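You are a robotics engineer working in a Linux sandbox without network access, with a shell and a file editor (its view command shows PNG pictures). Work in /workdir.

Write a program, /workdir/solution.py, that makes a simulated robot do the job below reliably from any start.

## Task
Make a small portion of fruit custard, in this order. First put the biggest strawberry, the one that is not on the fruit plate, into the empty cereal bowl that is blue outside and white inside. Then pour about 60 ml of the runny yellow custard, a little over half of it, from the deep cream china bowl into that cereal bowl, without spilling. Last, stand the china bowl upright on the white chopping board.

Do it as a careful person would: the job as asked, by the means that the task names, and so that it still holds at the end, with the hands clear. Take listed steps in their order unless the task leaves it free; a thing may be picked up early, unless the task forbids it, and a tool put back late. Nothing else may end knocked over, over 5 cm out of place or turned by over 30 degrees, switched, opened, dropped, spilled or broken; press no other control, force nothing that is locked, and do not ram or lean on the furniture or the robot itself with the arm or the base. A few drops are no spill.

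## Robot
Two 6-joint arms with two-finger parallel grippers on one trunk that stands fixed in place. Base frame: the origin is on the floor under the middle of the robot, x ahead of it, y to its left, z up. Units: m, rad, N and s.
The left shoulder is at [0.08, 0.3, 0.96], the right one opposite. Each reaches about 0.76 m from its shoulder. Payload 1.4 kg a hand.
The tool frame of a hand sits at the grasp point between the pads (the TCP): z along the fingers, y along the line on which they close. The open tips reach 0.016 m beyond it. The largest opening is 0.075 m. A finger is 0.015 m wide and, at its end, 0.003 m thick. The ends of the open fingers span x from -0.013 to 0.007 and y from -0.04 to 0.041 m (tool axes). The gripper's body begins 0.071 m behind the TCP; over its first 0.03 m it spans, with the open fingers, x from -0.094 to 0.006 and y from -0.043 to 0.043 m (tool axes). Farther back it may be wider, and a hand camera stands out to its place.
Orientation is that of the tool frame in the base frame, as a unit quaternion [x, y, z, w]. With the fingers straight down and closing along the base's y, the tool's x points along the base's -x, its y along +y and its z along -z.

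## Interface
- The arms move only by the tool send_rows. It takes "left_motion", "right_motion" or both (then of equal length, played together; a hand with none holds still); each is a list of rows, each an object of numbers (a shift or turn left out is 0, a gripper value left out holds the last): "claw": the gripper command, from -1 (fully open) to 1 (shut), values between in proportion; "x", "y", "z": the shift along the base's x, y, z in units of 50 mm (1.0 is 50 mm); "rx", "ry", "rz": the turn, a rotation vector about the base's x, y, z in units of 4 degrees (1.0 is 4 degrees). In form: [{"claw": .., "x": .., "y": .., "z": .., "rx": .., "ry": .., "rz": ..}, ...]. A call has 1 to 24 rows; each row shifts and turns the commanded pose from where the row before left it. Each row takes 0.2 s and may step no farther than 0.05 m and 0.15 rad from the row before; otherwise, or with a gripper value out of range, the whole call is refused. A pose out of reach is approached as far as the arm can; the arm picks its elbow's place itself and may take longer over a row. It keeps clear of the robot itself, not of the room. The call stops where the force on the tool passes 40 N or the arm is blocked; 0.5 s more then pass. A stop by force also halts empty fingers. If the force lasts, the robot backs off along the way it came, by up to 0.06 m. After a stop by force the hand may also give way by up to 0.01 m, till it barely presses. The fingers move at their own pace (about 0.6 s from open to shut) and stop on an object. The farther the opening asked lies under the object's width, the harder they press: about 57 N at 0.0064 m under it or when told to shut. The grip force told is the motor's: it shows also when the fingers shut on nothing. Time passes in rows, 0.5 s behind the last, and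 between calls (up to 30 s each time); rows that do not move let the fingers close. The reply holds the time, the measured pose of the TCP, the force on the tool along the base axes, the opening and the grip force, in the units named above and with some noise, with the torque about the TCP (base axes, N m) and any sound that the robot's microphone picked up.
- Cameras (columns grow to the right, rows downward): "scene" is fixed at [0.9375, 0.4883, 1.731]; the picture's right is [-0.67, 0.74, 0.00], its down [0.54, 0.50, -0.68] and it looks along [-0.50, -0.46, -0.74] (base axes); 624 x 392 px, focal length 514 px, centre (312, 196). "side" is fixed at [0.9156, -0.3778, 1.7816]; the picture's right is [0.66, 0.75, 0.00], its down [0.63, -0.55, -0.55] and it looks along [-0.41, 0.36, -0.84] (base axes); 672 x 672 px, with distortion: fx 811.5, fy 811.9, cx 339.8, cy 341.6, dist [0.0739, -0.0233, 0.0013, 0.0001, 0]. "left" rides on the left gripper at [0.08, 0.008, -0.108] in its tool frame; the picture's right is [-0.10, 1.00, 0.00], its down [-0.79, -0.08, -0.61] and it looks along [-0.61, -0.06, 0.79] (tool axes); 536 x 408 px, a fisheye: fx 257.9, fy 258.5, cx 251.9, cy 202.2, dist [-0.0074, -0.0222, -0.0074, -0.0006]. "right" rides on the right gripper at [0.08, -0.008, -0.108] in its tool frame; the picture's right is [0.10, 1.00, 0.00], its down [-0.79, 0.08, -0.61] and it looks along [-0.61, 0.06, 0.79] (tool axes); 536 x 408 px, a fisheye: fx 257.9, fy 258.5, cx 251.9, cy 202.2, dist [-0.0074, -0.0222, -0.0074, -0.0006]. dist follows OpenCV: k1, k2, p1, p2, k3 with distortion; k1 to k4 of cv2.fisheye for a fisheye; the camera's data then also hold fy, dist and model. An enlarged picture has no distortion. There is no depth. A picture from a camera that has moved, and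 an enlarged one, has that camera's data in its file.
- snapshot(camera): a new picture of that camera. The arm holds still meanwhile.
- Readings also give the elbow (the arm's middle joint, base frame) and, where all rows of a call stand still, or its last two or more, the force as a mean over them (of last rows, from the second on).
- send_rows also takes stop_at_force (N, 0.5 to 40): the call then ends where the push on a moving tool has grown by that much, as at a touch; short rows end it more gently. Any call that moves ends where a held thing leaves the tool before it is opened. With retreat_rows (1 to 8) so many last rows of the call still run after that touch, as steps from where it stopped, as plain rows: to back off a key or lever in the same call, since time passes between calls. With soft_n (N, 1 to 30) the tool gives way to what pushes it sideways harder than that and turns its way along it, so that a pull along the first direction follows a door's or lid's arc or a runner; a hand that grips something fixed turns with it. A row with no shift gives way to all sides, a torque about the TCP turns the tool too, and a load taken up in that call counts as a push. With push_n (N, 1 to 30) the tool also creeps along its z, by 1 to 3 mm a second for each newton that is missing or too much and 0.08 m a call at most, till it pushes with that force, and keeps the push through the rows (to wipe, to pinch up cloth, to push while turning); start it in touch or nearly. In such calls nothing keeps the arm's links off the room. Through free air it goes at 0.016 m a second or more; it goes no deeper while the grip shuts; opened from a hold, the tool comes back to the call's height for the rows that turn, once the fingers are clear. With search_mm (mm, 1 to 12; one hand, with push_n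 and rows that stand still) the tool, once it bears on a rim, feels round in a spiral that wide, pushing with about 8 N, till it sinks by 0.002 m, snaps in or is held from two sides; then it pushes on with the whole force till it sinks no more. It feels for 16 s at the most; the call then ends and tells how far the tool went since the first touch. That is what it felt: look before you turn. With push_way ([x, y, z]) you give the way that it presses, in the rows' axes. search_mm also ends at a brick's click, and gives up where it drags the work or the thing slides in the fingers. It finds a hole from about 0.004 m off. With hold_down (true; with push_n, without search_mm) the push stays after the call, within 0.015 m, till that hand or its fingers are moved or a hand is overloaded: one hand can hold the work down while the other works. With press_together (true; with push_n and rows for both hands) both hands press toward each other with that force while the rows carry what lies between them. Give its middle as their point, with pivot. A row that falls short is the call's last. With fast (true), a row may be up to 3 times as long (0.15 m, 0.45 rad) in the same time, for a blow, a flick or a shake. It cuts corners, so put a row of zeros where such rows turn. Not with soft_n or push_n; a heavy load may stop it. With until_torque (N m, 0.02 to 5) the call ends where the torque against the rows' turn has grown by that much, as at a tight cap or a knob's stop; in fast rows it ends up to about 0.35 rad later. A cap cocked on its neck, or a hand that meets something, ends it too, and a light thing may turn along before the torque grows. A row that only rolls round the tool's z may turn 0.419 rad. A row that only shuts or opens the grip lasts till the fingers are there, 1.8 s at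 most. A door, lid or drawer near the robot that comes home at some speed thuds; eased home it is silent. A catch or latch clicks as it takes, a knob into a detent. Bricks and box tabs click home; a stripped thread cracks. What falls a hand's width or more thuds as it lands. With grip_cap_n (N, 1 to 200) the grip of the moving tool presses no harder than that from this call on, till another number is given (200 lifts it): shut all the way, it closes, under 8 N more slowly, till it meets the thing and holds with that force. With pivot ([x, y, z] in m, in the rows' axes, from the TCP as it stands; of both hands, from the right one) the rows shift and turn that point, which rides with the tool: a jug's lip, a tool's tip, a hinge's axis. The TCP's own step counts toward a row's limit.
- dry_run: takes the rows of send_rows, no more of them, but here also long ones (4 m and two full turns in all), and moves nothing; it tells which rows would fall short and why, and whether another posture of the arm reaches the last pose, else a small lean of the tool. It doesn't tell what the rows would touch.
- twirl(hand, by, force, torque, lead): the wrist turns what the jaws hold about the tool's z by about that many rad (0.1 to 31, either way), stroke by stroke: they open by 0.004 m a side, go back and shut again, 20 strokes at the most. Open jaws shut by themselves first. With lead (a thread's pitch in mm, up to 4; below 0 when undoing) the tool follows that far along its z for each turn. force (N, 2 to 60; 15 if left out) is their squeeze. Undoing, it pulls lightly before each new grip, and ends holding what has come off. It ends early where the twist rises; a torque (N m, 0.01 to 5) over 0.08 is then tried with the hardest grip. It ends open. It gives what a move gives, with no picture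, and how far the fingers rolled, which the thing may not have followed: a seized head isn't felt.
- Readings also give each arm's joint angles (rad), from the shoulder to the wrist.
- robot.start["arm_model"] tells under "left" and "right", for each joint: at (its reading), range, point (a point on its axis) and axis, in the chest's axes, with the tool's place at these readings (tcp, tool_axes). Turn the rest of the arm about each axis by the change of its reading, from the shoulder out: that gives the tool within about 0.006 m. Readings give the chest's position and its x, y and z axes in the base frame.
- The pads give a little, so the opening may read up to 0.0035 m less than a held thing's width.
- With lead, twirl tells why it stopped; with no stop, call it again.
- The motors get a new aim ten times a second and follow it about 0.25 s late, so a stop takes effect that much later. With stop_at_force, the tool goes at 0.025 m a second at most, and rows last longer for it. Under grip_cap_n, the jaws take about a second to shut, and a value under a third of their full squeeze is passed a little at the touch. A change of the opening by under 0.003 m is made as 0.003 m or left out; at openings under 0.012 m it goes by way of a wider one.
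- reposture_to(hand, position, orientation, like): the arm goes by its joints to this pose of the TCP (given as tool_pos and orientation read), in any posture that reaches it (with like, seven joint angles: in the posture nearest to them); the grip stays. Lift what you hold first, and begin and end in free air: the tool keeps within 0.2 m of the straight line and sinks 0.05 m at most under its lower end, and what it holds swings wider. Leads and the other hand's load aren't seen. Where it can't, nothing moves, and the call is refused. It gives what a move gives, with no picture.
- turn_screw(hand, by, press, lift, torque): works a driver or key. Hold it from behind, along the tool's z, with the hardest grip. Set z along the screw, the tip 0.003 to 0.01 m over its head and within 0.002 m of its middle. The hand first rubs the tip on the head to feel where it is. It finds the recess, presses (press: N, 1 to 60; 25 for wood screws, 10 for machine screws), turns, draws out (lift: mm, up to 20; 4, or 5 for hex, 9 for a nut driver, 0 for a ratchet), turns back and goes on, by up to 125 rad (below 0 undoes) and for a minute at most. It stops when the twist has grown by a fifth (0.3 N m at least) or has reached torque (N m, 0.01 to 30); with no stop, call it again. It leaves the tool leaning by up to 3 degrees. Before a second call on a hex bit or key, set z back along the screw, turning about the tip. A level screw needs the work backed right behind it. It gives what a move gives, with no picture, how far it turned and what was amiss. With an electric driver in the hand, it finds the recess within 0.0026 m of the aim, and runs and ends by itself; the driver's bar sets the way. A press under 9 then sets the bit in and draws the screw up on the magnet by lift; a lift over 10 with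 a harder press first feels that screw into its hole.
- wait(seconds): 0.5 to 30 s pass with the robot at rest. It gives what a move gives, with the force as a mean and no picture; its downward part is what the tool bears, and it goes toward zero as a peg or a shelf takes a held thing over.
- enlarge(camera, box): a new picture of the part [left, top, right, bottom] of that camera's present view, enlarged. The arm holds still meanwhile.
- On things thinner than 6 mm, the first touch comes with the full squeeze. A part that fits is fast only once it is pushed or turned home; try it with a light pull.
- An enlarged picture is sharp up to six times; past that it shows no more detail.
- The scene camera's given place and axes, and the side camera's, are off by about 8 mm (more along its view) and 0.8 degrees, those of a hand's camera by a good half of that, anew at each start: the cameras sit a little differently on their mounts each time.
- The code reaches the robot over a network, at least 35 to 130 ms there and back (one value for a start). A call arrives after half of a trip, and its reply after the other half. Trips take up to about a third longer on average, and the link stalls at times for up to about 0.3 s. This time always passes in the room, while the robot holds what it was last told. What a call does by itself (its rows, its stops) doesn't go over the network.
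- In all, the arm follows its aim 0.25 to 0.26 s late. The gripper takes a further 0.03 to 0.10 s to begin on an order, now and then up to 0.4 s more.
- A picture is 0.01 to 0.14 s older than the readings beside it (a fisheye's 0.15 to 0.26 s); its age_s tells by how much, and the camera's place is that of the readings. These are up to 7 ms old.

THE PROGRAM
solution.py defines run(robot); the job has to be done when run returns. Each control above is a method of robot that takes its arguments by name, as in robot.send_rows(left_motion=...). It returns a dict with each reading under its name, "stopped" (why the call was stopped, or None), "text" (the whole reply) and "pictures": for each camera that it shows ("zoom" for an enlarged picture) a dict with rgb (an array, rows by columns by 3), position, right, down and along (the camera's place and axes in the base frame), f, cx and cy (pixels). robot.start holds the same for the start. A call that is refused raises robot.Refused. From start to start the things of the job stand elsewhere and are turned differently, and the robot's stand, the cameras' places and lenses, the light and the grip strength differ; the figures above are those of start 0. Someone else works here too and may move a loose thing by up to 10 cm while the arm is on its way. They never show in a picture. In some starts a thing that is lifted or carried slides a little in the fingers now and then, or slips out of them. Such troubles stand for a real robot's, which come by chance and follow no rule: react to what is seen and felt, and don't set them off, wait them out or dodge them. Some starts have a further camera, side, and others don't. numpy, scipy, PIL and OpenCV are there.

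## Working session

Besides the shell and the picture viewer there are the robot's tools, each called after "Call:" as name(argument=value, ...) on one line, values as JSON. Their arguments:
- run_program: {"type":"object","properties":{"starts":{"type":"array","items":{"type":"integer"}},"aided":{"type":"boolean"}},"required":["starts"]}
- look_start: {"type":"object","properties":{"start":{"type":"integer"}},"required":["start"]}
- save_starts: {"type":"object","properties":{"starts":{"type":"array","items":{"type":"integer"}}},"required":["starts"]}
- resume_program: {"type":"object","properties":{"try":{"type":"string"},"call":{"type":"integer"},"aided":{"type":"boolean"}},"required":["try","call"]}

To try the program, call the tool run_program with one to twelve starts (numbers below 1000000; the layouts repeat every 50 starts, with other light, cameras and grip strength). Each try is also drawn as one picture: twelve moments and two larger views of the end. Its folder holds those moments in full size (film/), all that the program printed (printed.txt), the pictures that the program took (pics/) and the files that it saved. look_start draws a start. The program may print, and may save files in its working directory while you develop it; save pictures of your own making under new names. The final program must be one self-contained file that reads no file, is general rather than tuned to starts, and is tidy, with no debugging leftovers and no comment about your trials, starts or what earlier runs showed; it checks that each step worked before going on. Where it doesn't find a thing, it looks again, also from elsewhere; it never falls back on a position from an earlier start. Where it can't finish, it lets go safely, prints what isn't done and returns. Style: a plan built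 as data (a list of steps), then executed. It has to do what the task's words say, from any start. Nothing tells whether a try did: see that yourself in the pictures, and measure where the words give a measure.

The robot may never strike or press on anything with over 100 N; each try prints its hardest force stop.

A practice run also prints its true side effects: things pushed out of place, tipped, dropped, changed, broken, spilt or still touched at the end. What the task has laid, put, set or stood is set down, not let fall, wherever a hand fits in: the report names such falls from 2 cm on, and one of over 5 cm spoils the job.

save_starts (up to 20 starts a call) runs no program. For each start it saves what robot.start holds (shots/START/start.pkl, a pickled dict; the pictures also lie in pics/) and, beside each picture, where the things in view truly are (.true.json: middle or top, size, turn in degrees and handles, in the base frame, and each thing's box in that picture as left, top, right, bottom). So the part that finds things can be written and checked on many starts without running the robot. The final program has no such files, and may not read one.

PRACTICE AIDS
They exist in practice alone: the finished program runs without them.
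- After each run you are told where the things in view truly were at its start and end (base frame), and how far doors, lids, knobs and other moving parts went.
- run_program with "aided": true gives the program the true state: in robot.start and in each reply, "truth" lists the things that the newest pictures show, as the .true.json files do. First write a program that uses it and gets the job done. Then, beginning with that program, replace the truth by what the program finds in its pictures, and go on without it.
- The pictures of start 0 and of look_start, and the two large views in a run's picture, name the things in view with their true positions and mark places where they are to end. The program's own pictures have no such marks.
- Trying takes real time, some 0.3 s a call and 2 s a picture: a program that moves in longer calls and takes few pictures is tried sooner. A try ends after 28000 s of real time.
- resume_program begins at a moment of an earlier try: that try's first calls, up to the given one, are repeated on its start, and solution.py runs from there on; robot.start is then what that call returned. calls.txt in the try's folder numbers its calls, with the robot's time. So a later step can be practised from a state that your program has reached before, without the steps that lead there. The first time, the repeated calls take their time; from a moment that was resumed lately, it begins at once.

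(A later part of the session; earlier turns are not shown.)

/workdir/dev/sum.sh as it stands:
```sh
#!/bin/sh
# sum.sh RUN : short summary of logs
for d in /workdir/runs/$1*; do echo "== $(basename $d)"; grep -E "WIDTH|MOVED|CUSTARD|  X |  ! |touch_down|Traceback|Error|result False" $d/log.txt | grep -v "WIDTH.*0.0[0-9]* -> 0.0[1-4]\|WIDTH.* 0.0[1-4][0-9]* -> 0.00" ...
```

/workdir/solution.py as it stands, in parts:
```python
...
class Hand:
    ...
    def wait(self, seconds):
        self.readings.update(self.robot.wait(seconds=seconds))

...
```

Call:
run_program(starts=[6,11,8,9,10,12,13,14], aided=true)

```text
start 6: the program ran to its end; ended at 431 s after 366 calls; force stops 0; side effects: none; picture: runs/017_start6/film.png
truly, at the start (base frame, m): big strawberry middle [0.463, 0.025, 0.918], turned 98.0 degrees; cereal bowl middle [0.662, -0.04, 0.934], turned -101.0 degrees; deep china bowl middle [0.581, -0.257, 0.926], turned 147.0 degrees; chopping board top [0.553, 0.35, 0.912], turned -178.0 degrees; chopping board middle [0.553, 0.35, 0.906], turned -178.0 degrees; top counter drawer middle [0.682, -0.2, 0.771], slid to 0.0 (shut 0.0, open 0.475); spoon middle [0.732, -0.265, 0.909], turned 85.0 degrees; second counter drawer middle [0.682, -0.2, 0.629], slid to 0.0 (shut 0.0, open 0.475); baking cupboard door middle [0.484, 0.413, 0.506], turned to 0.0 degrees (shut 0.0, open 108.0)
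truly, at the end (base frame, m): big strawberry middle [0.671, -0.046, 0.92], turned 127.0 degrees; cereal bowl middle [0.664, -0.039, 0.934], turned -101.0 degrees; deep china bowl middle [0.525, 0.32, 0.938], turned -166.0 degrees; chopping board top [0.553, 0.35, 0.912], turned -178.0 degrees; chopping board middle [0.553, 0.35, 0.906], turned -178.0 degrees; spoon middle [0.732, -0.265, 0.909], turned 85.0 degrees; top counter drawer middle [0.682, -0.2, 0.771], slid to 0.0 (shut 0.0, open 0.475)
truly, parts that move: top counter drawer slides from 0 (shut) to 475 (open) mm: 0 at the start, 0 to 0 on the way, 0 at the end; second counter drawer slides from 0 (shut) to 475 (open) mm: 0 at the start, 0 to 0 on the way, 0 at the end; baking cupboard door turns from 0 (shut) to 108 (open) degrees: 0 at the start, 0 to 0 on the way, 0 at the end; kitchen scale tare button slides from 0 (shut) to 2 (open) mm: -0 at the start, -0 to -0 on the way, -0 at the end
Done, with about 68 ml of custard poured.

start 11: the program ran to its end; ended at 201 s after 161 calls; force stops 0; side effects: none; picture: runs/017_start11/film.png
truly, at the start (base frame, m): big strawberry middle [0.463, 0.007, 0.918], turned -122.0 degrees; cereal bowl middle [0.724, 0.017, 0.934], turned 79.0 degrees; deep china bowl middle [0.613, -0.214, 0.926], turned -54.0 degrees; chopping board top [0.583, 0.285, 0.912], turned 99.0 degrees; chopping board middle [0.583, 0.285, 0.906], turned 99.0 degrees; top counter drawer middle [0.682, -0.2, 0.771], slid to 0.0 (shut 0.0, open 0.475); spoon middle [0.732, -0.265, 0.909], turned 85.0 degrees; kitchen scale tare button middle [0.758, 0.339, 0.919], slid to -0.0 (shut 0.0, open 0.002); second counter drawer middle [0.682, -0.2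, 0.629], slid to 0.0 (shut 0.0, open 0.475); baking cupboard door middle [0.484, 0.413, 0.506], turned to 0.0 degrees (shut 0.0, open 108.0)
truly, at the end (base frame, m): big strawberry middle [0.693, 0.017, 0.927], turned -114.0 degrees; cereal bowl middle [0.686, 0.003, 0.934], turned 83.0 degrees; deep china bowl middle [0.556, 0.182, 0.938], turned -20.0 degrees; chopping board top [0.583, 0.285, 0.912], turned 99.0 degrees; chopping board middle [0.583, 0.285, 0.906], turned 99.0 degrees; spoon middle [0.732, -0.265, 0.909], turned 85.0 degrees; kitchen scale tare button middle [0.758, 0.339, 0.919], slid to -0.0 (shut 0.0, open 0.002); top counter drawer middle [0.682, -0.2, 0.771], slid to 0.0 (shut 0.0, open 0.475)
truly, parts that move: top counter drawer slides from 0 (shut) to 475 (open) mm: 0 at the start, 0 to 0 on the way, 0 at the end; kitchen scale tare button slides from 0 (shut) to 2 (open) mm: -0 at the start, -0 to -0 on the way, -0 at the end; second counter drawer slides from 0 (shut) to 475 (open) mm: 0 at the start, 0 to 0 on the way, 0 at the end; baking cupboard door turns from 0 (shut) to 108 (open) degrees: 0 at the start, 0 to 0 on the way, 0 at the end
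Done, with about 57 ml of custard poured.

start 8: the program ran to its end; ended at 191 s after 150 calls; force stops 0; side effects: none; picture: runs/017_start8/film.png
truly, at the start (base frame, m): big strawberry middle [0.414, -0.075, 0.918], turned 47.0 degrees; cereal bowl middle [0.625, -0.105, 0.934], turned 89.0 degrees; deep china bowl middle [0.559, -0.3, 0.926], turned -102.0 degrees; chopping board top [0.509, 0.219, 0.912], turned 96.0 degrees; chopping board middle [0.509, 0.219, 0.906], turned 96.0 degrees; top counter drawer middle [0.632, -0.25, 0.771], slid to 0.0 (shut 0.0, open 0.475); spoon middle [0.682, -0.315, 0.909], turned 85.0 degrees; kitchen scale tare button middle [0.708, 0.289, 0.919], slid to -0.0 (shut 0.0, open 0.002); baking cupboard door middle [0.434, 0.363, 0.506], turned to 0.0 degrees (shut 0.0, open 108.0); second counter drawer middle [0.632, -0.25, 0.629], slid to 0.0 (shut 0.0, open 0.475)
truly, at the end (base frame, m): big strawberry middle [0.646, -0.102, 0.928], turned 42.0 degrees; cereal bowl middle [0.625, -0.105, 0.934], turned 89.0 degrees; deep china bowl middle [0.535, 0.154, 0.938], turned -60.0 degrees; chopping board top [0.509, 0.219, 0.912], turned 96.0 degrees; chopping board middle [0.509, 0.219, 0.906], turned 96.0 degrees; spoon middle [0.682, -0.315, 0.909], turned 85.0 degrees; top counter drawer middle [0.632, -0.25, 0.771], slid to 0.0 (shut 0.0, open 0.475); kitchen scale tare button middle [0.708, 0.289, 0.919], slid to -0.0 (shut 0.0, open 0.002)
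truly, parts that move: top counter drawer slides from 0 (shut) to 475 (open) mm: 0 at the start, 0 to 0 on the way, 0 at the end; kitchen scale tare button slides from 0 (shut) to 2 (open) mm: -0 at the start, -0 to -0 on the way, -0 at the end; baking cupboard door turns from 0 (shut) to 108 (open) degrees: 0 at the start, 0 to 0 on the way, 0 at the end; second counter drawer slides from 0 (shut) to 475 (open) mm: 0 at the start, 0 to 0 on the way, 0 at the end
Done, with about 59 ml of custard poured.

start 9: the program ran to its end; ended at 400 s after 311 calls; force stops 0; side effects: spilled 5 ml or g; something was spilt; picture: runs/017_start9/film.png
truly, at the start (base frame, m): big strawberry middle [0.514, -0.128, 0.918], turned 7.0 degrees; cereal bowl middle [0.691, -0.077, 0.934], turned 180.0 degrees; deep china bowl middle [0.625, -0.37, 0.926], turned -96.0 degrees; chopping board top [0.607, 0.276, 0.912], turned -89.0 degrees; chopping board middle [0.607, 0.276, 0.906], turned -89.0 degrees; top counter drawer middle [0.682, -0.3, 0.771], slid to 0.0 (shut 0.0, open 0.475); spoon middle [0.732, -0.365, 0.909], turned 85.0 degrees; kitchen scale tare button middle [0.758, 0.239, 0.919], slid to -0.0 (shut 0.0, open 0.002); second counter drawer middle [0.682, -0.3, 0.629], slid to 0.0 (shut 0.0, open 0.475); baking cupboard door middle [0.484, 0.313, 0.506], turned to 0.0 degrees (shut 0.0, open 108.0); glass sugar bowl middle [0.82, -0.238, 0.926], turned -90.0 degrees; kitchen scale middle [0.84, 0.3, 0.909], turned -86.0 degrees
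truly, at the end (base frame, m): big strawberry middle [0.697, -0.083, 0.927], turned -11.0 degrees; cereal bowl middle [0.691, -0.077, 0.934], turned 180.0 degrees; deep china bowl middle [0.614, 0.214, 0.938], turned -79.0 degrees; chopping board top [0.607, 0.276, 0.912], turned -89.0 degrees; chopping board middle [0.607, 0.276, 0.906], turned -89.0 degrees; spoon middle [0.732, -0.365, 0.909], turned 85.0 degrees; top counter drawer middle [0.682, -0.3, 0.771], slid to 0.0 (shut 0.0, open 0.475); kitchen scale tare button middle [0.758, 0.239, 0.919], slid to -0.0 (shut 0.0, open 0.002)
truly, parts that move: top counter drawer slides from 0 (shut) to 475 (open) mm: 0 at the start, 0 to 0 on the way, 0 at the end; kitchen scale tare button slides from 0 (shut) to 2 (open) mm: -0 at the start, -0 to -0 on the way, -0 at the end; second counter drawer slides from 0 (shut) to 475 (open) mm: 0 at the start, 0 to 0 on the way, 0 at the end; baking cupboard door turns from 0 (shut) to 108 (open) degrees: 0 at the start, 0 to 0 on the way, 0 at the end
Trouble while trying to pour 60 ml of custard into the cereal bowl: the right arm was stopped: stopped in row 8 (right hand): the held thing left the tool; the commanded pose is now the measured one.
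Done, with about 67 ml of custard poured.

start 10: the program ran to its end; ended at 234 s after 186 calls; force stops 0; side effects: none; picture: runs/017_start10/film.png
truly, at the start (base frame, m): big strawberry middle [0.465, -0.183, 0.918], turned 156.0 degrees; cereal bowl middle [0.642, -0.145, 0.934], turned -90.0 degrees; deep china bowl middle [0.531, -0.306, 0.926], turned -17.0 degrees; chopping board top [0.557, 0.106, 0.912], turned 98.0 degrees; chopping board middle [0.557, 0.106, 0.906], turned 98.0 degrees; kitchen scale tare button middle [0.758, 0.239, 0.919], slid to -0.0 (shut 0.0, open 0.002); top counter drawer middle [0.682, -0.3, 0.771], slid to 0.0 (shut 0.0, open 0.475); baking cupboard door middle [0.484, 0.313, 0.506], turned to 0.0 degrees (shut 0.0, open 108.0); spoon middle [0.732, -0.365, 0.909], turned 85.0 degrees; kitchen scale middle [0.84, 0.3, 0.909], turned -86.0 degrees
truly, at the end (base frame, m): big strawberry middle [0.661, -0.142, 0.926], turned 145.0 degrees; cereal bowl middle [0.642, -0.145, 0.934], turned -90.0 degrees; deep china bowl middle [0.577, 0.046, 0.938], turned 15.0 degrees; chopping board top [0.557, 0.106, 0.912], turned 99.0 degrees; chopping board middle [0.557, 0.106, 0.906], turned 99.0 degrees; kitchen scale tare button middle [0.758, 0.239, 0.919], slid to -0.0 (shut 0.0, open 0.002)
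truly, parts that move: kitchen scale tare button slides from 0 (shut) to 2 (open) mm: -0 at the start, -0 to -0 on the way, -0 at the end; top counter drawer slides from 0 (shut) to 475 (open) mm: 0 at the start, 0 to 0 on the way, 0 at the end; baking cupboard door turns from 0 (shut) to 108 (open) degrees: 0 at the start, 0 to 0 on the way, 0 at the end; second counter drawer slides from 0 (shut) to 475 (open) mm: 0 at the start, 0 to 0 on the way, 0 at the end
Done, with about 57 ml of custard poured.

start 12: the program ran to its end; ended at 202 s after 152 calls; force stops 0; side effects: none; picture: runs/017_start12/film.png
truly, at the start (base frame, m): big strawberry middle [0.426, -0.169, 0.918], turned -56.0 degrees; cereal bowl middle [0.598, -0.112, 0.934], turned -65.0 degrees; deep china bowl middle [0.538, -0.414, 0.926], turned 11.0 degrees; chopping board top [0.501, 0.251, 0.912], turned -90.0 degrees; chopping board middle [0.501, 0.251, 0.906], turned -90.0 degrees; top counter drawer middle [0.632, -0.3, 0.771], slid to 0.0 (shut 0.0, open 0.475); spoon middle [0.682, -0.365, 0.909], turned 85.0 degrees; baking cupboard door middle [0.434, 0.313, 0.506], turned to 0.0 degrees (shut 0.0, open 108.0); kitchen scale tare button middle [0.708, 0.239, 0.919], slid to -0.0 (shut 0.0, open 0.002); second counter drawer middle [0.632, -0.3, 0.629], slid to 0.0 (shut 0.0, open 0.475)
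truly, at the end (base frame, m): big strawberry middle [0.62, -0.106, 0.926], turned -36.0 degrees; cereal bowl middle [0.598, -0.112, 0.934], turned -65.0 degrees; deep china bowl middle [0.518, 0.183, 0.938], turned 75.0 degrees; chopping board top [0.501, 0.251, 0.912], turned -90.0 degrees; chopping board middle [0.501, 0.251, 0.906], turned -90.0 degrees; spoon middle [0.682, -0.365, 0.909], turned 85.0 degrees; top counter drawer middle [0.632, -0.3, 0.771], slid to 0.0 (shut 0.0, open 0.475)
truly, parts that move: top counter drawer slides from 0 (shut) to 475 (open) mm: 0 at the start, 0 to 0 on the way, 0 at the end; baking cupboard door turns from 0 (shut) to 108 (open) degrees: 0 at the start, 0 to 0 on the way, 0 at the end; kitchen scale tare button slides from 0 (shut) to 2 (open) mm: -0 at the start, -0 to -0 on the way, -0 at the end; second counter drawer slides from 0 (shut) to 475 (open) mm: 0 at the start, 0 to 0 on the way, 0 at the end
Done, with about 60 ml of custard poured.

start 13: the program ran to its end; ended at 190 s after 156 calls; force stops 0; side effects: none; picture: runs/017_start13/film.png
truly, at the start (base frame, m): big strawberry middle [0.534, -0.033, 0.918], turned -53.0 degrees; cereal bowl middle [0.673, -0.085, 0.934], turned 179.0 degrees; deep china bowl middle [0.587, -0.309, 0.926], turned 177.0 degrees; chopping board top [0.562, 0.242, 0.912], turned 97.0 degrees; chopping board middle [0.562, 0.242, 0.906], turned 97.0 degrees; top counter drawer middle [0.682, -0.3, 0.771], slid to 0.0 (shut 0.0, open 0.475); spoon middle [0.732, -0.365, 0.909], turned 85.0 degrees; kitchen scale tare button middle [0.758, 0.239, 0.919], slid to -0.0 (shut 0.0, open 0.002); second counter drawer middle [0.682, -0.3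, 0.629], slid to 0.0 (shut 0.0, open 0.475); baking cupboard door middle [0.484, 0.313, 0.506], turned to 0.0 degrees (shut 0.0, open 108.0); glass sugar bowl middle [0.82, -0.238, 0.926], turned -90.0 degrees; kitchen scale middle [0.84, 0.3, 0.909], turned -86.0 degrees
truly, at the end (base frame, m): big strawberry middle [0.669, -0.105, 0.926], turned -111.0 degrees; cereal bowl middle [0.673, -0.085, 0.934], turned 179.0 degrees; deep china bowl middle [0.55, 0.166, 0.938], turned -144.0 degrees; chopping board top [0.562, 0.242, 0.912], turned 97.0 degrees; chopping board middle [0.562, 0.242, 0.906], turned 97.0 degrees; spoon middle [0.732, -0.365, 0.909], turned 85.0 degrees; kitchen scale tare button middle [0.758, 0.239, 0.919], slid to -0.0 (shut 0.0, open 0.002); top counter drawer middle [0.682, -0.3, 0.771], slid to 0.0 (shut 0.0, open 0.475)
truly, parts that move: top counter drawer slides from 0 (shut) to 475 (open) mm: 0 at the start, 0 to 0 on the way, 0 at the end; kitchen scale tare button slides from 0 (shut) to 2 (open) mm: -0 at the start, -0 to -0 on the way, -0 at the end; second counter drawer slides from 0 (shut) to 475 (open) mm: 0 at the start, 0 to 0 on the way, 0 at the end; baking cupboard door turns from 0 (shut) to 108 (open) degrees: 0 at the start, 0 to 0 on the way, 0 at the end
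Done, with about 59 ml of custard poured.

start 14: the program ran to its end; ended at 200 s after 155 calls; force stops 0; side effects: none; picture: runs/017_start14/film.png
truly, at the start (base frame, m): big strawberry middle [0.467, -0.027, 0.918], turned 27.0 degrees; cereal bowl middle [0.605, -0.088, 0.934], turned -3.0 degrees; deep china bowl middle [0.544, -0.352, 0.926], turned -26.0 degrees; chopping board top [0.527, 0.185, 0.912], turned -103.0 degrees; chopping board middle [0.527, 0.185, 0.906], turned -103.0 degrees; top counter drawer middle [0.632, -0.25, 0.771], slid to 0.0 (shut 0.0, open 0.475); spoon middle [0.682, -0.315, 0.909], turned 85.0 degrees; kitchen scale tare button middle [0.708, 0.289, 0.919], slid to -0.0 (shut 0.0, open 0.002); baking cupboard door middle [0.434, 0.363, 0.506], turned to 0.0 degrees (shut 0.0, open 108.0); second counter drawer middle [0.632, -0.25, 0.629], slid to 0.0 (shut 0.0, open 0.475)
truly, at the end (base frame, m): big strawberry middle [0.621, -0.085, 0.926], turned 54.0 degrees; cereal bowl middle [0.605, -0.088, 0.934], turned -3.0 degrees; deep china bowl middle [0.528, 0.12, 0.938], turned 23.0 degrees; chopping board top [0.527, 0.185, 0.912], turned -103.0 degrees; chopping board middle [0.527, 0.185, 0.906], turned -103.0 degrees; spoon middle [0.682, -0.315, 0.909], turned 85.0 degrees; top counter drawer middle [0.632, -0.25, 0.771], slid to 0.0 (shut 0.0, open 0.475)
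truly, parts that move: top counter drawer slides from 0 (shut) to 475 (open) mm: 0 at the start, 0 to 0 on the way, 0 at the end; kitchen scale tare button slides from 0 (shut) to 2 (open) mm: -0 at the start, -0 to -0 on the way, -0 at the end; baking cupboard door turns from 0 (shut) to 108 (open) degrees: 0 at the start, 0 to 0 on the way, 0 at the end; second counter drawer slides from 0 (shut) to 475 (open) mm: 0 at the start, 0 to 0 on the way, 0 at the end
Done, with about 64 ml of custard poured.
```

```bash
cd /workdir; dev/sum.sh 017 150
```

```text
== 017_start10
 37.9 MOVED big straw [-6.0 1.0 -17.0] call 31 send_rows hand [0.6693, -0.1483, 0.9236]
 73.2 MOVED china [-4.0 0.0 1.0] call 55 send_rows hand [0.5194, -0.3473, 0.9121]
 93.1 gauge CUSTARD 109.3 POURED 0.0
 128.2 gauge CUSTARD 61.5 POURED 47.8
 137.9 WIDTH call 107 send_rows 0.007 -> 0.0065 [0.6594, -0.2417, 1.0231]
 158.0 gauge CUSTARD 61.3 POURED 48.0
 193.3 gauge CUSTARD 52.7 POURED 56.7
 209.1 WIDTH call 166 send_rows 0.0065 -> 0.006 [0.5846, -0.013, 0.9467]
 219.5 touch_down z-h 15 13 8 4 -0 -2 -2 -2 TRUE china [577.0 46.0 939.0] tilt 3
== 017_start11
 28.8 MOVED cereal bowl [-5.0 -2.0 3.0] call 27 send_rows hand [0.7228, -0.0554, 0.9481]
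 31.3 MOVED cereal bowl [-35.0 -15.0 0.0] call 28 send_rows hand [0.6886, -0.0711, 0.9477]
 32.3 MOVED cereal bowl [2.0 3.0 -3.0] call 29 send_rows hand [0.6896, -0.0705, 0.9498]
 73.9 MOVED big straw [3.0 14.0 -24.0] call 61 send_rows hand [0.6884, -0.0025, 0.9492]
 132.0 gauge CUSTARD 106.8 POURED 0.0
 165.8 gauge CUSTARD 50.2 POURED 56.6
 186.4 touch_down z-h 20 17 7 2 1 0 1 TRUE china [555.0 182.0 938.0] tilt 2
== 017_start12
 35.4 MOVED big straw [8.0 3.0 -8.0] call 27 send_rows hand [0.606, -0.1119, 0.9414]
 72.2 MOVED china [-4.0 0.0 1.0] call 54 send_rows hand [0.5078, -0.4554, 0.9429]
 93.6 gauge CUSTARD 108.2 POURED 0.0
 127.6 gauge CUSTARD 54.0 POURED 54.2
 162.6 gauge CUSTARD 47.7 POURED 60.5
 187.0 touch_down z-h 16 19 13 9 3 1 -0 0 -0 TRUE china [517.0 183.0 938.0] tilt 2
== 017_start13
 24.4 MOVED big straw [5.0 -3.0 0.0] call 21 send_rows hand [0.5338, -0.0467, 0.9114]
 39.0 MOVED big straw [-22.0 -33.0 -19.0] call 32 send_rows hand [0.7032, -0.0806, 0.9335]
 42.1 MOVED big straw [-7.0 3.0 0.0] call 34 send_rows hand [0.6508, -0.0998, 1.0012]
 97.9 gauge CUSTARD 105.1 POURED 0.0
 102.5 WIDTH call 85 send_rows 0.0072 -> 0.0064 [0.6927, -0.1888, 1.0213]
 116.3 gauge CUSTARD 105.6 POURED -0.5
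 152.7 gauge CUSTARD 46.4 POURED 58.7
 175.7 touch_down z-h 17 12 8 4 1 0 -0 -1 TRUE china [549.0 165.0 939.0] tilt 4
== 017_start14
 25.0 MOVED big straw [-1.0 -18.0 0.0] call 21 send_rows hand [0.4712, -0.0428, 0.9202]
 42.6 MOVED big straw [8.0 -2.0 -6.0] call 33 send_rows hand [0.6192, -0.0843, 0.9397]
 97.2 gauge CUSTARD 104.4 POURED 0.0
 120.2 WIDTH call 91 send_rows 0.0078 -> 0.0075 [0.6392, -0.1841, 1.0482]
 130.1 gauge CUSTARD 48.2 POURED 56.2
 164.4 gauge CUSTARD 40.5 POURED 63.9
 186.5 touch_down z-h 18 19 12 7 3 -0 -1 -1 -0 TRUE china [527.0 120.0 939.0] tilt 3
== 017_start6
 34.3 MOVED big straw [-23.0 -20.0 -17.0] call 27 send_rows hand [0.6853, -0.0345, 0.9297]
 80.3 WIDTH call 63 send_rows 0.0072 -> 0.0057 [0.5317, -0.3007, 0.94]
 88.0 WIDTH call 68 send_rows 0.0057 -> 0.0053 [0.6606, -0.1631, 1.0173]
 107.6 touch_down z-h 19 19 16 10 4 -0 -4 -4 -5 -4 TRUE china [595.0 -255.0 927.0] tilt 3
 150.7 gauge CUSTARD 106.9 POURED 0.0
 167.4 WIDTH call 142 wait 0.008 -> 0.0076 [0.6737, -0.135, 1.0586]
 185.3 gauge CUSTARD 55.0 POURED 52.0
 187.1 WIDTH call 162 send_rows 0.0076 -> 0.0072 [0.6727, -0.1499, 1.0205]
 198.7 gauge CUSTARD 54.7 POURED 52.3
 202.7 WIDTH call 177 send_rows 0.0072 -> 0.0061 [0.5313, -0.2961, 1.0221]
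 206.9 WIDTH call 179 send_rows 0.0061 -> 0.0053 [0.5743, -0.2979, 0.9437]
 216.4 touch_down z-h 16 16 15 10 5 -0 -4 -4 -5 -5 TRUE china [609.0 -256.0 929.0] tilt 8
 240.3 WIDTH call 207 send_rows 0.0068 -> 0.0065 [0.5479, -0.2994, 1.0038]
 247.1 WIDTH call 213 send_rows 0.0065 -> 0.0061 [0.6695, -0.1512, 1.0056]
 247.9 WIDTH call 214 send_rows 0.0061 -> 0.0057 [0.6712, -0.1508, 1.0079]
 253.4 gauge CUSTARD 54.6 POURED 52.3
 257.2 WIDTH call 222 send_rows 0.0057 -> 0.0053 [0.5477, -0.2955, 1.0202]
 270.9 touch_down z-h 18 18 15 11 4 1 -2 -3 -4 -3 TRUE china [623.0 -256.0 928.0] tilt 6
 305.2 WIDTH call 264 send_rows 0.0068 -> 0.0061 [0.6571, -0.1545, 1.0174]
 310.7 gauge CUSTARD 53.8 POURED 53.1
 348.5 gauge CUSTARD 39.4 POURED 67.5
 371.3 touch_down z-h 16 16 12 7 3 -1 -4 -4 -5 -5 TRUE china [557.0 97.0 927.0] tilt 3
 383.0 WIDTH call 327 send_rows 0.0361 -> 0.0 [0.2756, 0.2998, 1.0307]
 419.7 touch_down z-h 19 21 17 11 6 1 1 1 1 TRUE china [523.0 320.0 939.0] tilt 5
== 017_start8
 36.2 MOVED big straw [3.0 1.0 -3.0] call 28 send_rows hand [0.6369, -0.1011, 0.9359]
 89.7 gauge CUSTARD 110.4 POURED 0.0
 121.5 gauge CUSTARD 58.7 POURED 51.7
 153.8 gauge CUSTARD 51.1 POURED 59.3
 177.0 touch_down z-h 20 21 14 7 6 1 -0 -1 -0 TRUE china [534.0 154.0 938.0] tilt 2
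== 017_start9
 23.2 MOVED big straw [1.0 -10.0 0.0] call 19 send_rows hand [0.5203, -0.1387, 0.915]
 39.7 MOVED big straw [0.0 -9.0 -9.0] call 32 send_rows hand [0.707, -0.0731, 0.9359]
 80.4 WIDTH call 59 send_rows 0.0063 -> 0.0057 [0.5479, -0.3966, 1.0087]
 86.8 WIDTH call 63 send_rows 0.0057 -> 0.0054 [0.6856, -0.1955, 1.0265]
 94.0 WIDTH call 69 send_rows 0.0053 -> 0.0047 [0.5486, -0.3877, 1.018]
 108.3 touch_down z-h 20 19 15 11 6 1 0 -0 0 TRUE china [638.0 -374.0 929.0] tilt 9
 109.3 MOVED china [5.0 -3.0 -3.0] call 82 send_rows hand [0.607, -0.4039, 0.9412]
 130.8 WIDTH call 98 send_rows 0.0069 -> 0.0093 [0.5862, -0.408, 0.9411]
 130.8 MOVED china [-31.0 5.0 1.0] call 98 send_rows hand [0.5862, -0.408, 0.9411]
 133.2 WIDTH call 99 send_rows 0.0093 -> 0.0 [0.5754, -0.4056, 1.0182]
 133.2 MOVED china [-21.0 -11.0 -2.0] call 99 send_rows hand [0.5754, -0.4056, 1.0182]
 133.2 ! call 99 stopped in row 8 (right hand): the held thing left the tool; the commanded pose is now the measured one ['stopped in row 8 (right han
 133.2 X settle Trouble('the right arm was stopped: stopped in row 8 (right hand): the held thing left the tool; the commanded pose is now the measure
 173.4 gauge CUSTARD 99.9 POURED 0.0
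 184.8 WIDTH call 141 send_rows 0.0069 -> 0.006 [0.692, -0.1691, 1.0523]
 202.0 gauge CUSTARD 55.0 POURED 44.9
 222.5 touch_down z-h 16 17 15 11 6 -0 -5 -5 -6 -5 TRUE china [594.0 -385.0 927.0] tilt 4
 266.3 gauge CUSTARD 55.0 POURED 44.9
 305.7 gauge CUSTARD 33.1 POURED 66.7
 329.3 touch_down z-h 17 17 8 4 1 0 0 -0 TRUE china [549.0 174.0 938.0] tilt 2
 388.3 touch_down z-h 19 18 14 10 5 2 2 2 2 TRUE china [611.0 213.0 940.0] tilt 6
```

```bash
cd /workdir; awk '$1>70 && $1<175' runs/017_start9/log.txt | grep -v "find_\|fit_\|custard_in\|level_by" | cut -c1-220; sed -n 95,101p runs/017_start9/calls.txt | cut -c1-300
```

```text
  71.3   settle (calls 54-54) right to [572.3 -398.9 979.0] miss [-1.2 -0.3 -2.3] [0.1 0.2 0. ] elbow 1.75
  74.1   settle (calls 55-56) right to [596.1 -403.5 935.0] miss [1.4 0.4 0.9] [-0.  -0.   0.1] elbow 1.72
  75.6    WIDTH call 57 send_rows 0.0383 -> 0.0063 [0.5978, -0.4035, 0.9294]
  75.6   shut (calls 57-57) right at [597.8 -403.5 936.4] width 0.0063 force 60.4 TRUE big straw [697.0 -83.0 927.0] tilt 42 TRUE china [624.0 -369.0 927.0] tilt 3
  80.4    WIDTH call 59 send_rows 0.0063 -> 0.0057 [0.5479, -0.3966, 1.0087]
  81.2   settle (calls 59-60) right to [550.8 -394.5 1023.4] miss [-0.5 0.3 -1.5] [-0.2  0.5  0.1] elbow 1.72
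  86.8    WIDTH call 63 send_rows 0.0057 -> 0.0054 [0.6856, -0.1955, 1.0265]
  88.7   settle (calls 63-65) right to [683.6 -192.4 1022.0] miss [-0.6 -0.0 0.9] [-0.  -0.1  0. ] elbow 0.75 trail [2.0 -3.1 11.5] [0.7 -0.8 3.8]
  88.7   aim (calls 61-68) LOOSE grip [6.9 49.0 4.6] [-0.731  0.28  -0.622] target [697.5 -90.4 968.0] yaw 51 lip 45 lean [-4.5 -0.5  6.7] TRUE cereal bowl [691.0 -77.0 934.0] tilt 0
  88.7     standing_pose [594.5 -402.8 945.2] pitch 52 roll 16 rel 
  94.0    WIDTH call 69 send_rows 0.0053 -> 0.0047 [0.5486, -0.3877, 1.018]
  94.8   settle (calls 69-70) right to [547.5 -393.7 1032.2] miss [-0.9 0.8 -3.2] [ 0.1  0.4 -0.1] elbow 1.52
 100.3   settle (calls 72-73) right to [594.5 -402.8 963.2] miss [2.9 -0.9 1.6] [ 0.1 -0.3  0.2] elbow 1.49
 108.3   touch_down (calls 74-81) z-h 20 19 15 11 6 1 0 -0 0 TRUE china [638.0 -374.0 929.0] tilt 9
 108.3   before open [603.0 -403.7 945.3] w 0.0047  TRUE big straw [697.0 -83.0 927.0] tilt 42  TRUE china [638.0 -374.0 929.0] tilt 9  TRUE cereal bowl [691.0 -77.0 934.0] tilt 0
 109.3    WIDTH call 82 send_rows 0.0047 -> 0.0347 [0.607, -0.4039, 0.9412]
 109.3    MOVED china [5.0 -3.0 -3.0] call 82 send_rows hand [0.607, -0.4039, 0.9412]
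 111.5   settle (calls 83-83) right to [581.4 -399.6 985.3] miss [6.6 -0.9 -0.8] [ 0.3 -1.1  0.1] elbow 1.56
 115.2   swing (calls 85-85) right at [366.2 -303.0 1043.4] dq [-0.01  0.   -0.03  0.02  0.    0.01]
 115.2   before open [366.2 -303.0 1043.4] w 0.0347  TRUE big straw [697.0 -83.0 927.0] tilt 42  TRUE china [643.0 -377.0 926.0] tilt 0  TRUE cereal bowl [691.0 -77.0 934.0] tilt 0
 116.8    WIDTH call 88 send_rows 0.0347 -> 0.0377 [0.3655, -0.3024, 1.0365]
 116.8     rim_grip_pose [615.7 -418.1 935.0] pitch 58 roll 19 rel [-28.5 -39.8 -16.0]
 119.2   swing (calls 89-89) right at [572.7 -404.6 1024.1] dq [ 0.01 -0.02  0.01 -0.01  0.   -0.01]
 120.2   settle (calls 90-90) right to [572.7 -409.0 1015.0] miss [0.0 0.6 -1.5] [-0.   0.  -0.2] elbow 1.63
 120.2     rim_grip_pose [612.2 -413.0 935.0] pitch 58 roll 19 rel [-28.2 -40.1 -16.0]
 122.2   settle (calls 92-92) right to [588.5 -408.2 979.0] miss [-1.2 -1.2 0.6] [-0.2  0.3 -0.4] elbow 1.65
 122.2     rim_grip_pose [612.7 -412.2 935.0] pitch 58 roll 19 rel [-28.2 -40.1 -16.0]
 123.7   settle (calls 94-94) right to [588.9 -407.4 979.0] miss [0.6 -1.6 2.2] [-0.  -0.2 -0.2] elbow 1.66
 126.5   settle (calls 95-96) right to [612.7 -412.2 935.0] miss [0.8 -0.5 -1.0] [-0.   0.1 -0.1] elbow 1.63
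 128.1    WIDTH call 97 send_rows 0.0377 -> 0.0069 [0.6147, -0.4122, 0.928]
 128.1   shut (calls 97-97) right at [614.7 -412.2 935.2] width 0.0069 force 60.4 TRUE big straw [697.0 -83.0 927.0] tilt 42 TRUE china [640.0 -377.0 927.0] tilt 3
 130.8    WIDTH call 98 send_rows 0.0069 -> 0.0093 [0.5862, -0.408, 0.9411]
 130.8    MOVED china [-31.0 5.0 1.0] call 98 send_rows hand [0.5862, -0.408, 0.9411]
 133.2    WIDTH call 99 send_rows 0.0093 -> 0.0 [0.5754, -0.4056, 1.0182]
 133.2    MOVED china [-21.0 -11.0 -2.0] call 99 send_rows hand [0.5754, -0.4056, 1.0182]
 133.2    ! call 99 stopped in row 8 (right hand): the held thing left the tool; the commanded pose is now the measured one ['stopped in row 8 (right hand): the held thing left the tool; the commanded pose is now the mea
 133.2   X settle Trouble('the right arm was stopped: stopped in row 8 (right hand): the held thing left the tool; the commanded pose is now the measured one')
 135.7   swing (calls 100-100) right at [365.6 -302.0 1030.8] dq [-0.    0.01  0.02 -0.01  0.    0.01]
 135.7   before open [365.6 -302.0 1030.8] w 0.0000  TRUE big straw [697.0 -83.0 927.0] tilt 42  TRUE china [588.0 -383.0 926.0] tilt 0  TRUE cereal bowl [691.0 -77.0 934.0] tilt 0
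 137.8    WIDTH call 103 send_rows 0.0 -> 0.038 [0.3655, -0.3015, 1.0245]
 137.8     rim_grip_pose [560.2 -421.1 935.0] pitch 58 roll 19 rel [-29.3 -39.2 -16.0]
 140.3   swing (calls 104-104) right at [519.1 -407.5 1026.4] dq [ 0.01 -0.01 -0.02  0.01  0.   -0.01]
 141.3   settle (calls 105-105) right to [517.5 -410.7 1015.0] miss [0.8 -0.8 1.0] [-0.3 -0.2 -0.1] elbow 1.88
 141.3     rim_grip_pose [556.5 -418.9 935.0] pitch 58 roll 19 rel [-29.2 -39.3 -16.0]
 143.5   settle (calls 107-107) right to [533.0 -413.2 979.0] miss [-2.5 -1.0 -1.0] [-0.1  0.1 -0.2] elbow 1.93
 143.5     rim_grip_pose [557.1 -418.0 935.0] pitch 58 roll 19 rel [-29.1 -39.4 -16.0]
 145.7   settle (calls 109-110) right to [533.6 -412.4 979.0] miss [1.6 -0.5 1.4] [ 0.3 -0.2  0.1] elbow 1.90
 148.6   settle (calls 111-112) right to [557.1 -418.0 935.0] miss [1.0 0.7 1.4] [-0.1 -0.1 -0.2] elbow 1.89
 150.3    WIDTH call 113 send_rows 0.038 -> 0.007 [0.5578, -0.4176, 0.9291]
 150.3   shut (calls 113-113) right at [557.8 -417.6 936.2] width 0.0070 force 60.2 TRUE big straw [697.0 -83.0 927.0] tilt 42 TRUE china [586.0 -382.0 927.0] tilt 3
 156.0   settle (calls 115-116) right to [511.2 -406.6 1023.2] miss [-0.8 -0.9 0.7] [ 0.2  0.1 -0.3] elbow 1.86
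 163.8   settle (calls 119-121) right to [682.1 -182.7 1022.0] miss [-0.8 0.6 0.3] [0.1 0.1 0.1] elbow 0.72 trail [1.4 -2.3 7.9] [-0.2 -1.6 3.9]
 167.8   settle (calls 125-127) right to [677.0 -187.6 1031.0] miss [1.8 -0.2 0.9] [-0.3 -0.2 -0.3] elbow 0.59 trail [1.5 1.1 -7.6] [0.5 0.8 -4.5]
 167.8   aim (calls 117-130) grip [6.6 49.1 4.5] [-0.791  0.275 -0.546] target [689.9 -85.0 968.0] yaw 51 lip 45 lean [-4.5 -0.9  6.5] TRUE cereal bowl [691.0 -77.0 934.0] tilt 0
 173.4   gauge (calls 131-134) CUSTARD 99.9 POURED 0.0
95 125.7 s send_rows
96 126.5 s send_rows
97 128.1 s send_rows
98 130.8 s send_rows
99 133.2 s send_rows
100 135.7 s send_rows
101 135.8 s snapshot
```

View /workdir/runs/017_start9/film.png

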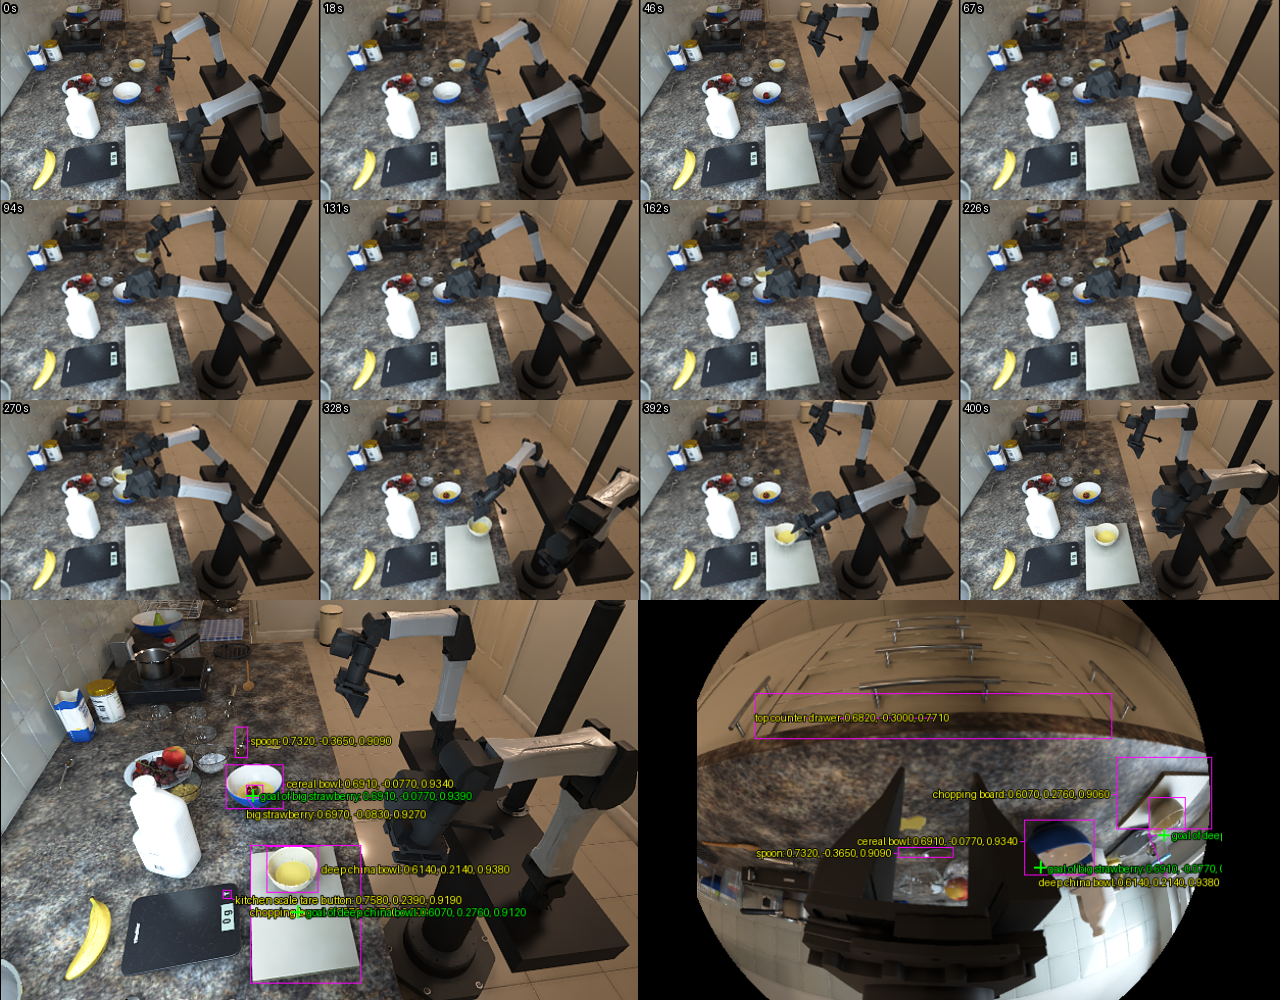

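```bash
cd /workdir; cat > dev/exp_lift.py <<'E'
import numpy as np
def run(robot):
    def show(tag,r):
        t=[x for x in r.get('truth',[]) if 'china' in x['name']]
        print(tag,'t %.1f'%r['time_s'],'z %.1f'%(1000*r['right_tool_pos'][2]),'w %.1f'%(1000*r['right_width']),'F %.0f'%r['right_gripper_force'],'fz %.1f'%r['right_wrist_force'][2],(t[0]['centre'],t[0]['tilt']) if t else '',r.get('stopped') or '')
    show('start',robot.start)
    for i in range(22):
        r=robot.send_rows(right_motion=[{'z':0.003/0.05}]); show(i,r)
    for i in range(4):
        r=robot.wait(seconds=1); show('wait',r)
E
cp dev/exp_lift.py solution.py
```

```text
(no output)
```

Call:
resume_program(try="017_start9", call=97, aided=true)

```text
start 9: the program ran to its end; ended at 153 s after 26 calls; force stops 0; side effects: slurry bowl is still touched; picture: runs/018_start9/film.png
truly, at the start (base frame, m): big strawberry middle [0.514, -0.128, 0.918], turned 7.0 degrees; cereal bowl middle [0.691, -0.077, 0.934], turned 180.0 degrees; deep china bowl middle [0.625, -0.37, 0.926], turned -96.0 degrees; chopping board top [0.607, 0.276, 0.912], turned -89.0 degrees; chopping board middle [0.607, 0.276, 0.906], turned -89.0 degrees; top counter drawer middle [0.682, -0.3, 0.771], slid to 0.0 (shut 0.0, open 0.475); spoon middle [0.732, -0.365, 0.909], turned 85.0 degrees; kitchen scale tare button middle [0.758, 0.239, 0.919], slid to -0.0 (shut 0.0, open 0.002); second counter drawer middle [0.682, -0.3, 0.629], slid to 0.0 (shut 0.0, open 0.475); baking cupboard door middle [0.484, 0.313, 0.506], turned to 0.0 degrees (shut 0.0, open 108.0); glass sugar bowl middle [0.82, -0.238, 0.926], turned -90.0 degrees; kitchen scale middle [0.84, 0.3, 0.909],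 turned -86.0 degrees
truly, at the end (base frame, m): big strawberry middle [0.697, -0.083, 0.927], turned -11.0 degrees; cereal bowl middle [0.691, -0.077, 0.934], turned 180.0 degrees; deep china bowl middle [0.634, -0.377, 0.942], turned -106.0 degrees; chopping board top [0.607, 0.276, 0.912], turned -89.0 degrees; spoon middle [0.732, -0.365, 0.909], turned 85.0 degrees; lid middle [0.888, 0.118, 1.139], turned -24.0 degrees; top counter drawer middle [0.682, -0.3, 0.771], slid to 0.0 (shut 0.0, open 0.475); fluted glass bowl middle [0.859, -0.343, 0.928], turned -90.0 degrees; milk bottle middle [0.888, 0.118, 1.021], turned -24.0 degrees; glass sugar bowl middle [0.82, -0.238, 0.926], turned -90.0 degrees; whisk middle [0.775, -0.63, 0.927], turned 86.0 degrees; fluted glass bowl middle [0.9, -0.475, 0.928], turned -83.0 degrees; kitchen scale tare button middle [0.758, 0.239, 0.919], slid to -0.0 (shut 0.0, open 0.002); smoked glass bowl middle [0.889, -0.108, 0.926], turned -90.0 degrees; chopping board middle [0.607, 0.276, 0.906], turned -89.0 degrees; second counter drawer middle [0.682, -0.3, 0.629], slid to 0.0 (shut 0.0, open 0.475)
truly, parts that move: top counter drawer slides from 0 (shut) to 475 (open) mm: 0 at the start, 0 to 0 on the way, 0 at the end; kitchen scale tare button slides from 0 (shut) to 2 (open) mm: -0 at the start, -0 to -0 on the way, -0 at the end; second counter drawer slides from 0 (shut) to 475 (open) mm: 0 at the start, 0 to 0 on the way, 0 at the end; baking cupboard door turns from 0 (shut) to 108 (open) degrees: 0 at the start, 0 to 0 on the way, 0 at the end
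start t 128.1 z 927.9 w 6.9 F 60 fz 1.2 ([0.64, -0.377, 0.927], 3) 
0 t 128.9 z 928.2 w 6.9 F 60 fz -0.8 ([0.64, -0.377, 0.927], 3) 
1 t 129.8 z 928.8 w 6.9 F 60 fz -2.3 ([0.639, -0.377, 0.926], 2) 
2 t 130.6 z 928.6 w 6.9 F 60 fz -2.3 ([0.639, -0.377, 0.926], 2) 
3 t 131.4 z 928.9 w 6.9 F 60 fz -1.8 ([0.638, -0.377, 0.926], 2) 
4 t 132.2 z 929.0 w 6.9 F 60 fz -2.1 ([0.637, -0.377, 0.926], 1) 
5 t 133.0 z 929.3 w 6.9 F 60 fz -3.0 ([0.636, -0.376, 0.926], 1) 
6 t 133.9 z 929.7 w 6.9 F 60 fz -4.3 ([0.635, -0.376, 0.926], 1) 
7 t 134.7 z 930.2 w 6.9 F 60 fz -3.4 ([0.634, -0.376, 0.926], 1) 
8 t 135.5 z 930.7 w 6.9 F 60 fz -4.6 ([0.633, -0.376, 0.926], 1) 
9 t 136.3 z 931.2 w 6.9 F 60 fz -5.2 ([0.632, -0.376, 0.926], 2) 
10 t 137.1 z 931.8 w 6.9 F 60 fz -4.5 ([0.631, -0.376, 0.926], 2) 
11 t 137.9 z 932.0 w 6.9 F 60 fz -5.4 ([0.63, -0.375, 0.927], 3) 
12 t 138.8 z 932.7 w 6.9 F 60 fz -5.5 ([0.629, -0.375, 0.927], 3) 
13 t 139.6 z 933.3 w 6.9 F 60 fz -5.6 ([0.627, -0.375, 0.927], 4) 
14 t 140.4 z 933.9 w 6.9 F 60 fz -6.1 ([0.626, -0.375, 0.927], 4) 
15 t 141.2 z 935.7 w 6.9 F 60 fz -5.5 ([0.625, -0.375, 0.929], 4) 
16 t 142.0 z 939.5 w 6.9 F 60 fz -6.1 ([0.625, -0.375, 0.933], 4) 
17 t 142.8 z 943.0 w 6.9 F 60 fz -5.4 ([0.624, -0.375, 0.936], 4) 
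18 t 143.6 z 945.9 w 6.9 F 60 fz -5.6 ([0.625, -0.375, 0.939], 4) 
19 t 144.5 z 948.2 w 6.9 F 60 fz -5.9 ([0.626, -0.375, 0.941], 4) 
20 t 145.3 z 950.9 w 6.9 F 60 fz -5.2 ([0.626, -0.375, 0.944], 4) 
21 t 146.1 z 952.8 w 6.9 F 60 fz -6.0 ([0.626, -0.375, 0.946], 4) 
wait t 147.8 z 953.0 w 6.9 F 59 fz -5.5 ([0.626, -0.375, 0.946], 4) 
wait t 149.3 z 953.3 w 6.9 F 60 fz -5.4 ([0.626, -0.375, 0.946], 4) 
wait t 151.0 z 953.7 w 6.9 F 60 fz -5.8 ([0.626, -0.375, 0.947], 4) 
wait t 152.6 z 956.9 w 5.6 F 60 fz -4.6 ([0.634, -0.377, 0.942], 2)
```

```bash
cd /workdir; cat > dev/exp_lift.py <<'E'
import numpy as np
def run(robot):
    def show(tag,r):
        t=[x for x in r.get('truth',[]) if 'china' in x['name']]
        print(tag,'t %.1f'%r['time_s'],np.round(1000*np.array(r['right_tool_pos'])),'w %.1f'%(1000*r['right_width']),'F %.0f'%r['right_gripper_force'],(t[0]['centre'],t[0]['tilt'],t[0]['yaw']) if t else '',r.get('stopped') or '')
    show('start',robot.start)
    d=np.array([-0.0215,0.0045,0.04])/10/0.05
    for i in range(7):
        r=robot.send_rows(right_motion=[dict(x=d[0],y=d[1],z=d[2])]*3); show(i,r)
    w=0
    for i in range(40):
        r=robot.wait(seconds=1)
        if abs(r['right_width']-w)>0.0002 or i==39: show('wait',r)
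        w=r['right_width']
E
cp dev/exp_lift.py solution.py
```

```text
(no output)
```

Call:
resume_program(try="017_start9", call=97, aided=true)

```text
start 9: the program ran to its end; ended at 201 s after 47 calls; force stops 0; side effects: slurry bowl is still touched; picture: runs/019_start9/film.png
truly, at the start (base frame, m): big strawberry middle [0.514, -0.128, 0.918], turned 7.0 degrees; cereal bowl middle [0.691, -0.077, 0.934], turned 180.0 degrees; deep china bowl middle [0.625, -0.37, 0.926], turned -96.0 degrees; chopping board top [0.607, 0.276, 0.912], turned -89.0 degrees; chopping board middle [0.607, 0.276, 0.906], turned -89.0 degrees; top counter drawer middle [0.682, -0.3, 0.771], slid to 0.0 (shut 0.0, open 0.475); spoon middle [0.732, -0.365, 0.909], turned 85.0 degrees; kitchen scale tare button middle [0.758, 0.239, 0.919], slid to -0.0 (shut 0.0, open 0.002); second counter drawer middle [0.682, -0.3, 0.629], slid to 0.0 (shut 0.0, open 0.475); baking cupboard door middle [0.484, 0.313, 0.506], turned to 0.0 degrees (shut 0.0, open 108.0); glass sugar bowl middle [0.82, -0.238, 0.926], turned -90.0 degrees; kitchen scale middle [0.84, 0.3, 0.909], turned -86.0 degrees
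truly, at the end (base frame, m): big strawberry middle [0.697, -0.083, 0.927], turned -11.0 degrees; cereal bowl middle [0.691, -0.077, 0.934], turned 180.0 degrees; deep china bowl middle [0.583, -0.368, 0.977], turned -97.0 degrees; chopping board top [0.607, 0.276, 0.912], turned -89.0 degrees; spoon middle [0.732, -0.365, 0.909], turned 85.0 degrees; lid middle [0.888, 0.118, 1.139], turned -24.0 degrees; top counter drawer middle [0.682, -0.3, 0.771], slid to 0.0 (shut 0.0, open 0.475); milk bottle middle [0.888, 0.118, 1.021], turned -24.0 degrees; kitchen scale tare button middle [0.758, 0.239, 0.919], slid to -0.0 (shut 0.0, open 0.002); fluted glass bowl middle [0.859, -0.343, 0.928], turned -90.0 degrees; glass sugar bowl middle [0.82, -0.238, 0.926], turned -90.0 degrees; smoked glass bowl middle [0.889, -0.108, 0.926], turned -90.0 degrees; chopping board middle [0.607, 0.276, 0.906], turned -89.0 degrees; whisk middle [0.775, -0.63, 0.927], turned 86.0 degrees; fluted glass bowl middle [0.9, -0.475, 0.928], turned -83.0 degrees; saffron box lid middle [0.897, -0.199, 0.93], turned -92.0 degrees
truly, parts that move: top counter drawer slides from 0 (shut) to 475 (open) mm: 0 at the start, 0 to 0 on the way, 0 at the end; kitchen scale tare button slides from 0 (shut) to 2 (open) mm: -0 at the start, -0 to -0 on the way, -0 at the end; second counter drawer slides from 0 (shut) to 475 (open) mm: 0 at the start, 0 to 0 on the way, 0 at the end; baking cupboard door turns from 0 (shut) to 108 (open) degrees: 0 at the start, 0 to 0 on the way, 0 at the end
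start t 128.1 [ 615. -412.  928.] w 6.9 F 60 ([0.64, -0.377, 0.927], 3, -97.0) 
0 t 129.3 [ 610. -412.  929.] w 6.9 F 60 ([0.635, -0.376, 0.926], 2, -97.0) 
1 t 130.6 [ 599. -410.  930.] w 6.9 F 60 ([0.624, -0.374, 0.926], 1, -97.0) 
2 t 131.8 [ 586. -408.  933.] w 6.9 F 60 ([0.611, -0.372, 0.927], 3, -97.0) 
3 t 133.0 [ 581. -408.  945.] w 6.9 F 60 ([0.605, -0.371, 0.939], 3, -97.0) 
4 t 134.2 [ 574. -406.  957.] w 6.9 F 60 ([0.598, -0.37, 0.951], 3, -97.0) 
5 t 135.4 [ 566. -405.  967.] w 6.9 F 60 ([0.59, -0.368, 0.96], 4, -97.0) 
6 t 136.7 [ 559. -404.  979.] w 6.9 F 60 ([0.583, -0.367, 0.972], 4, -97.0) 
wait t 138.3 [ 559. -404.  979.] w 6.9 F 60 ([0.583, -0.367, 0.973], 4, -97.0) 
wait t 201.1 [ 559. -404.  983.] w 6.9 F 60 ([0.583, -0.368, 0.977], 3, -97.0)
```

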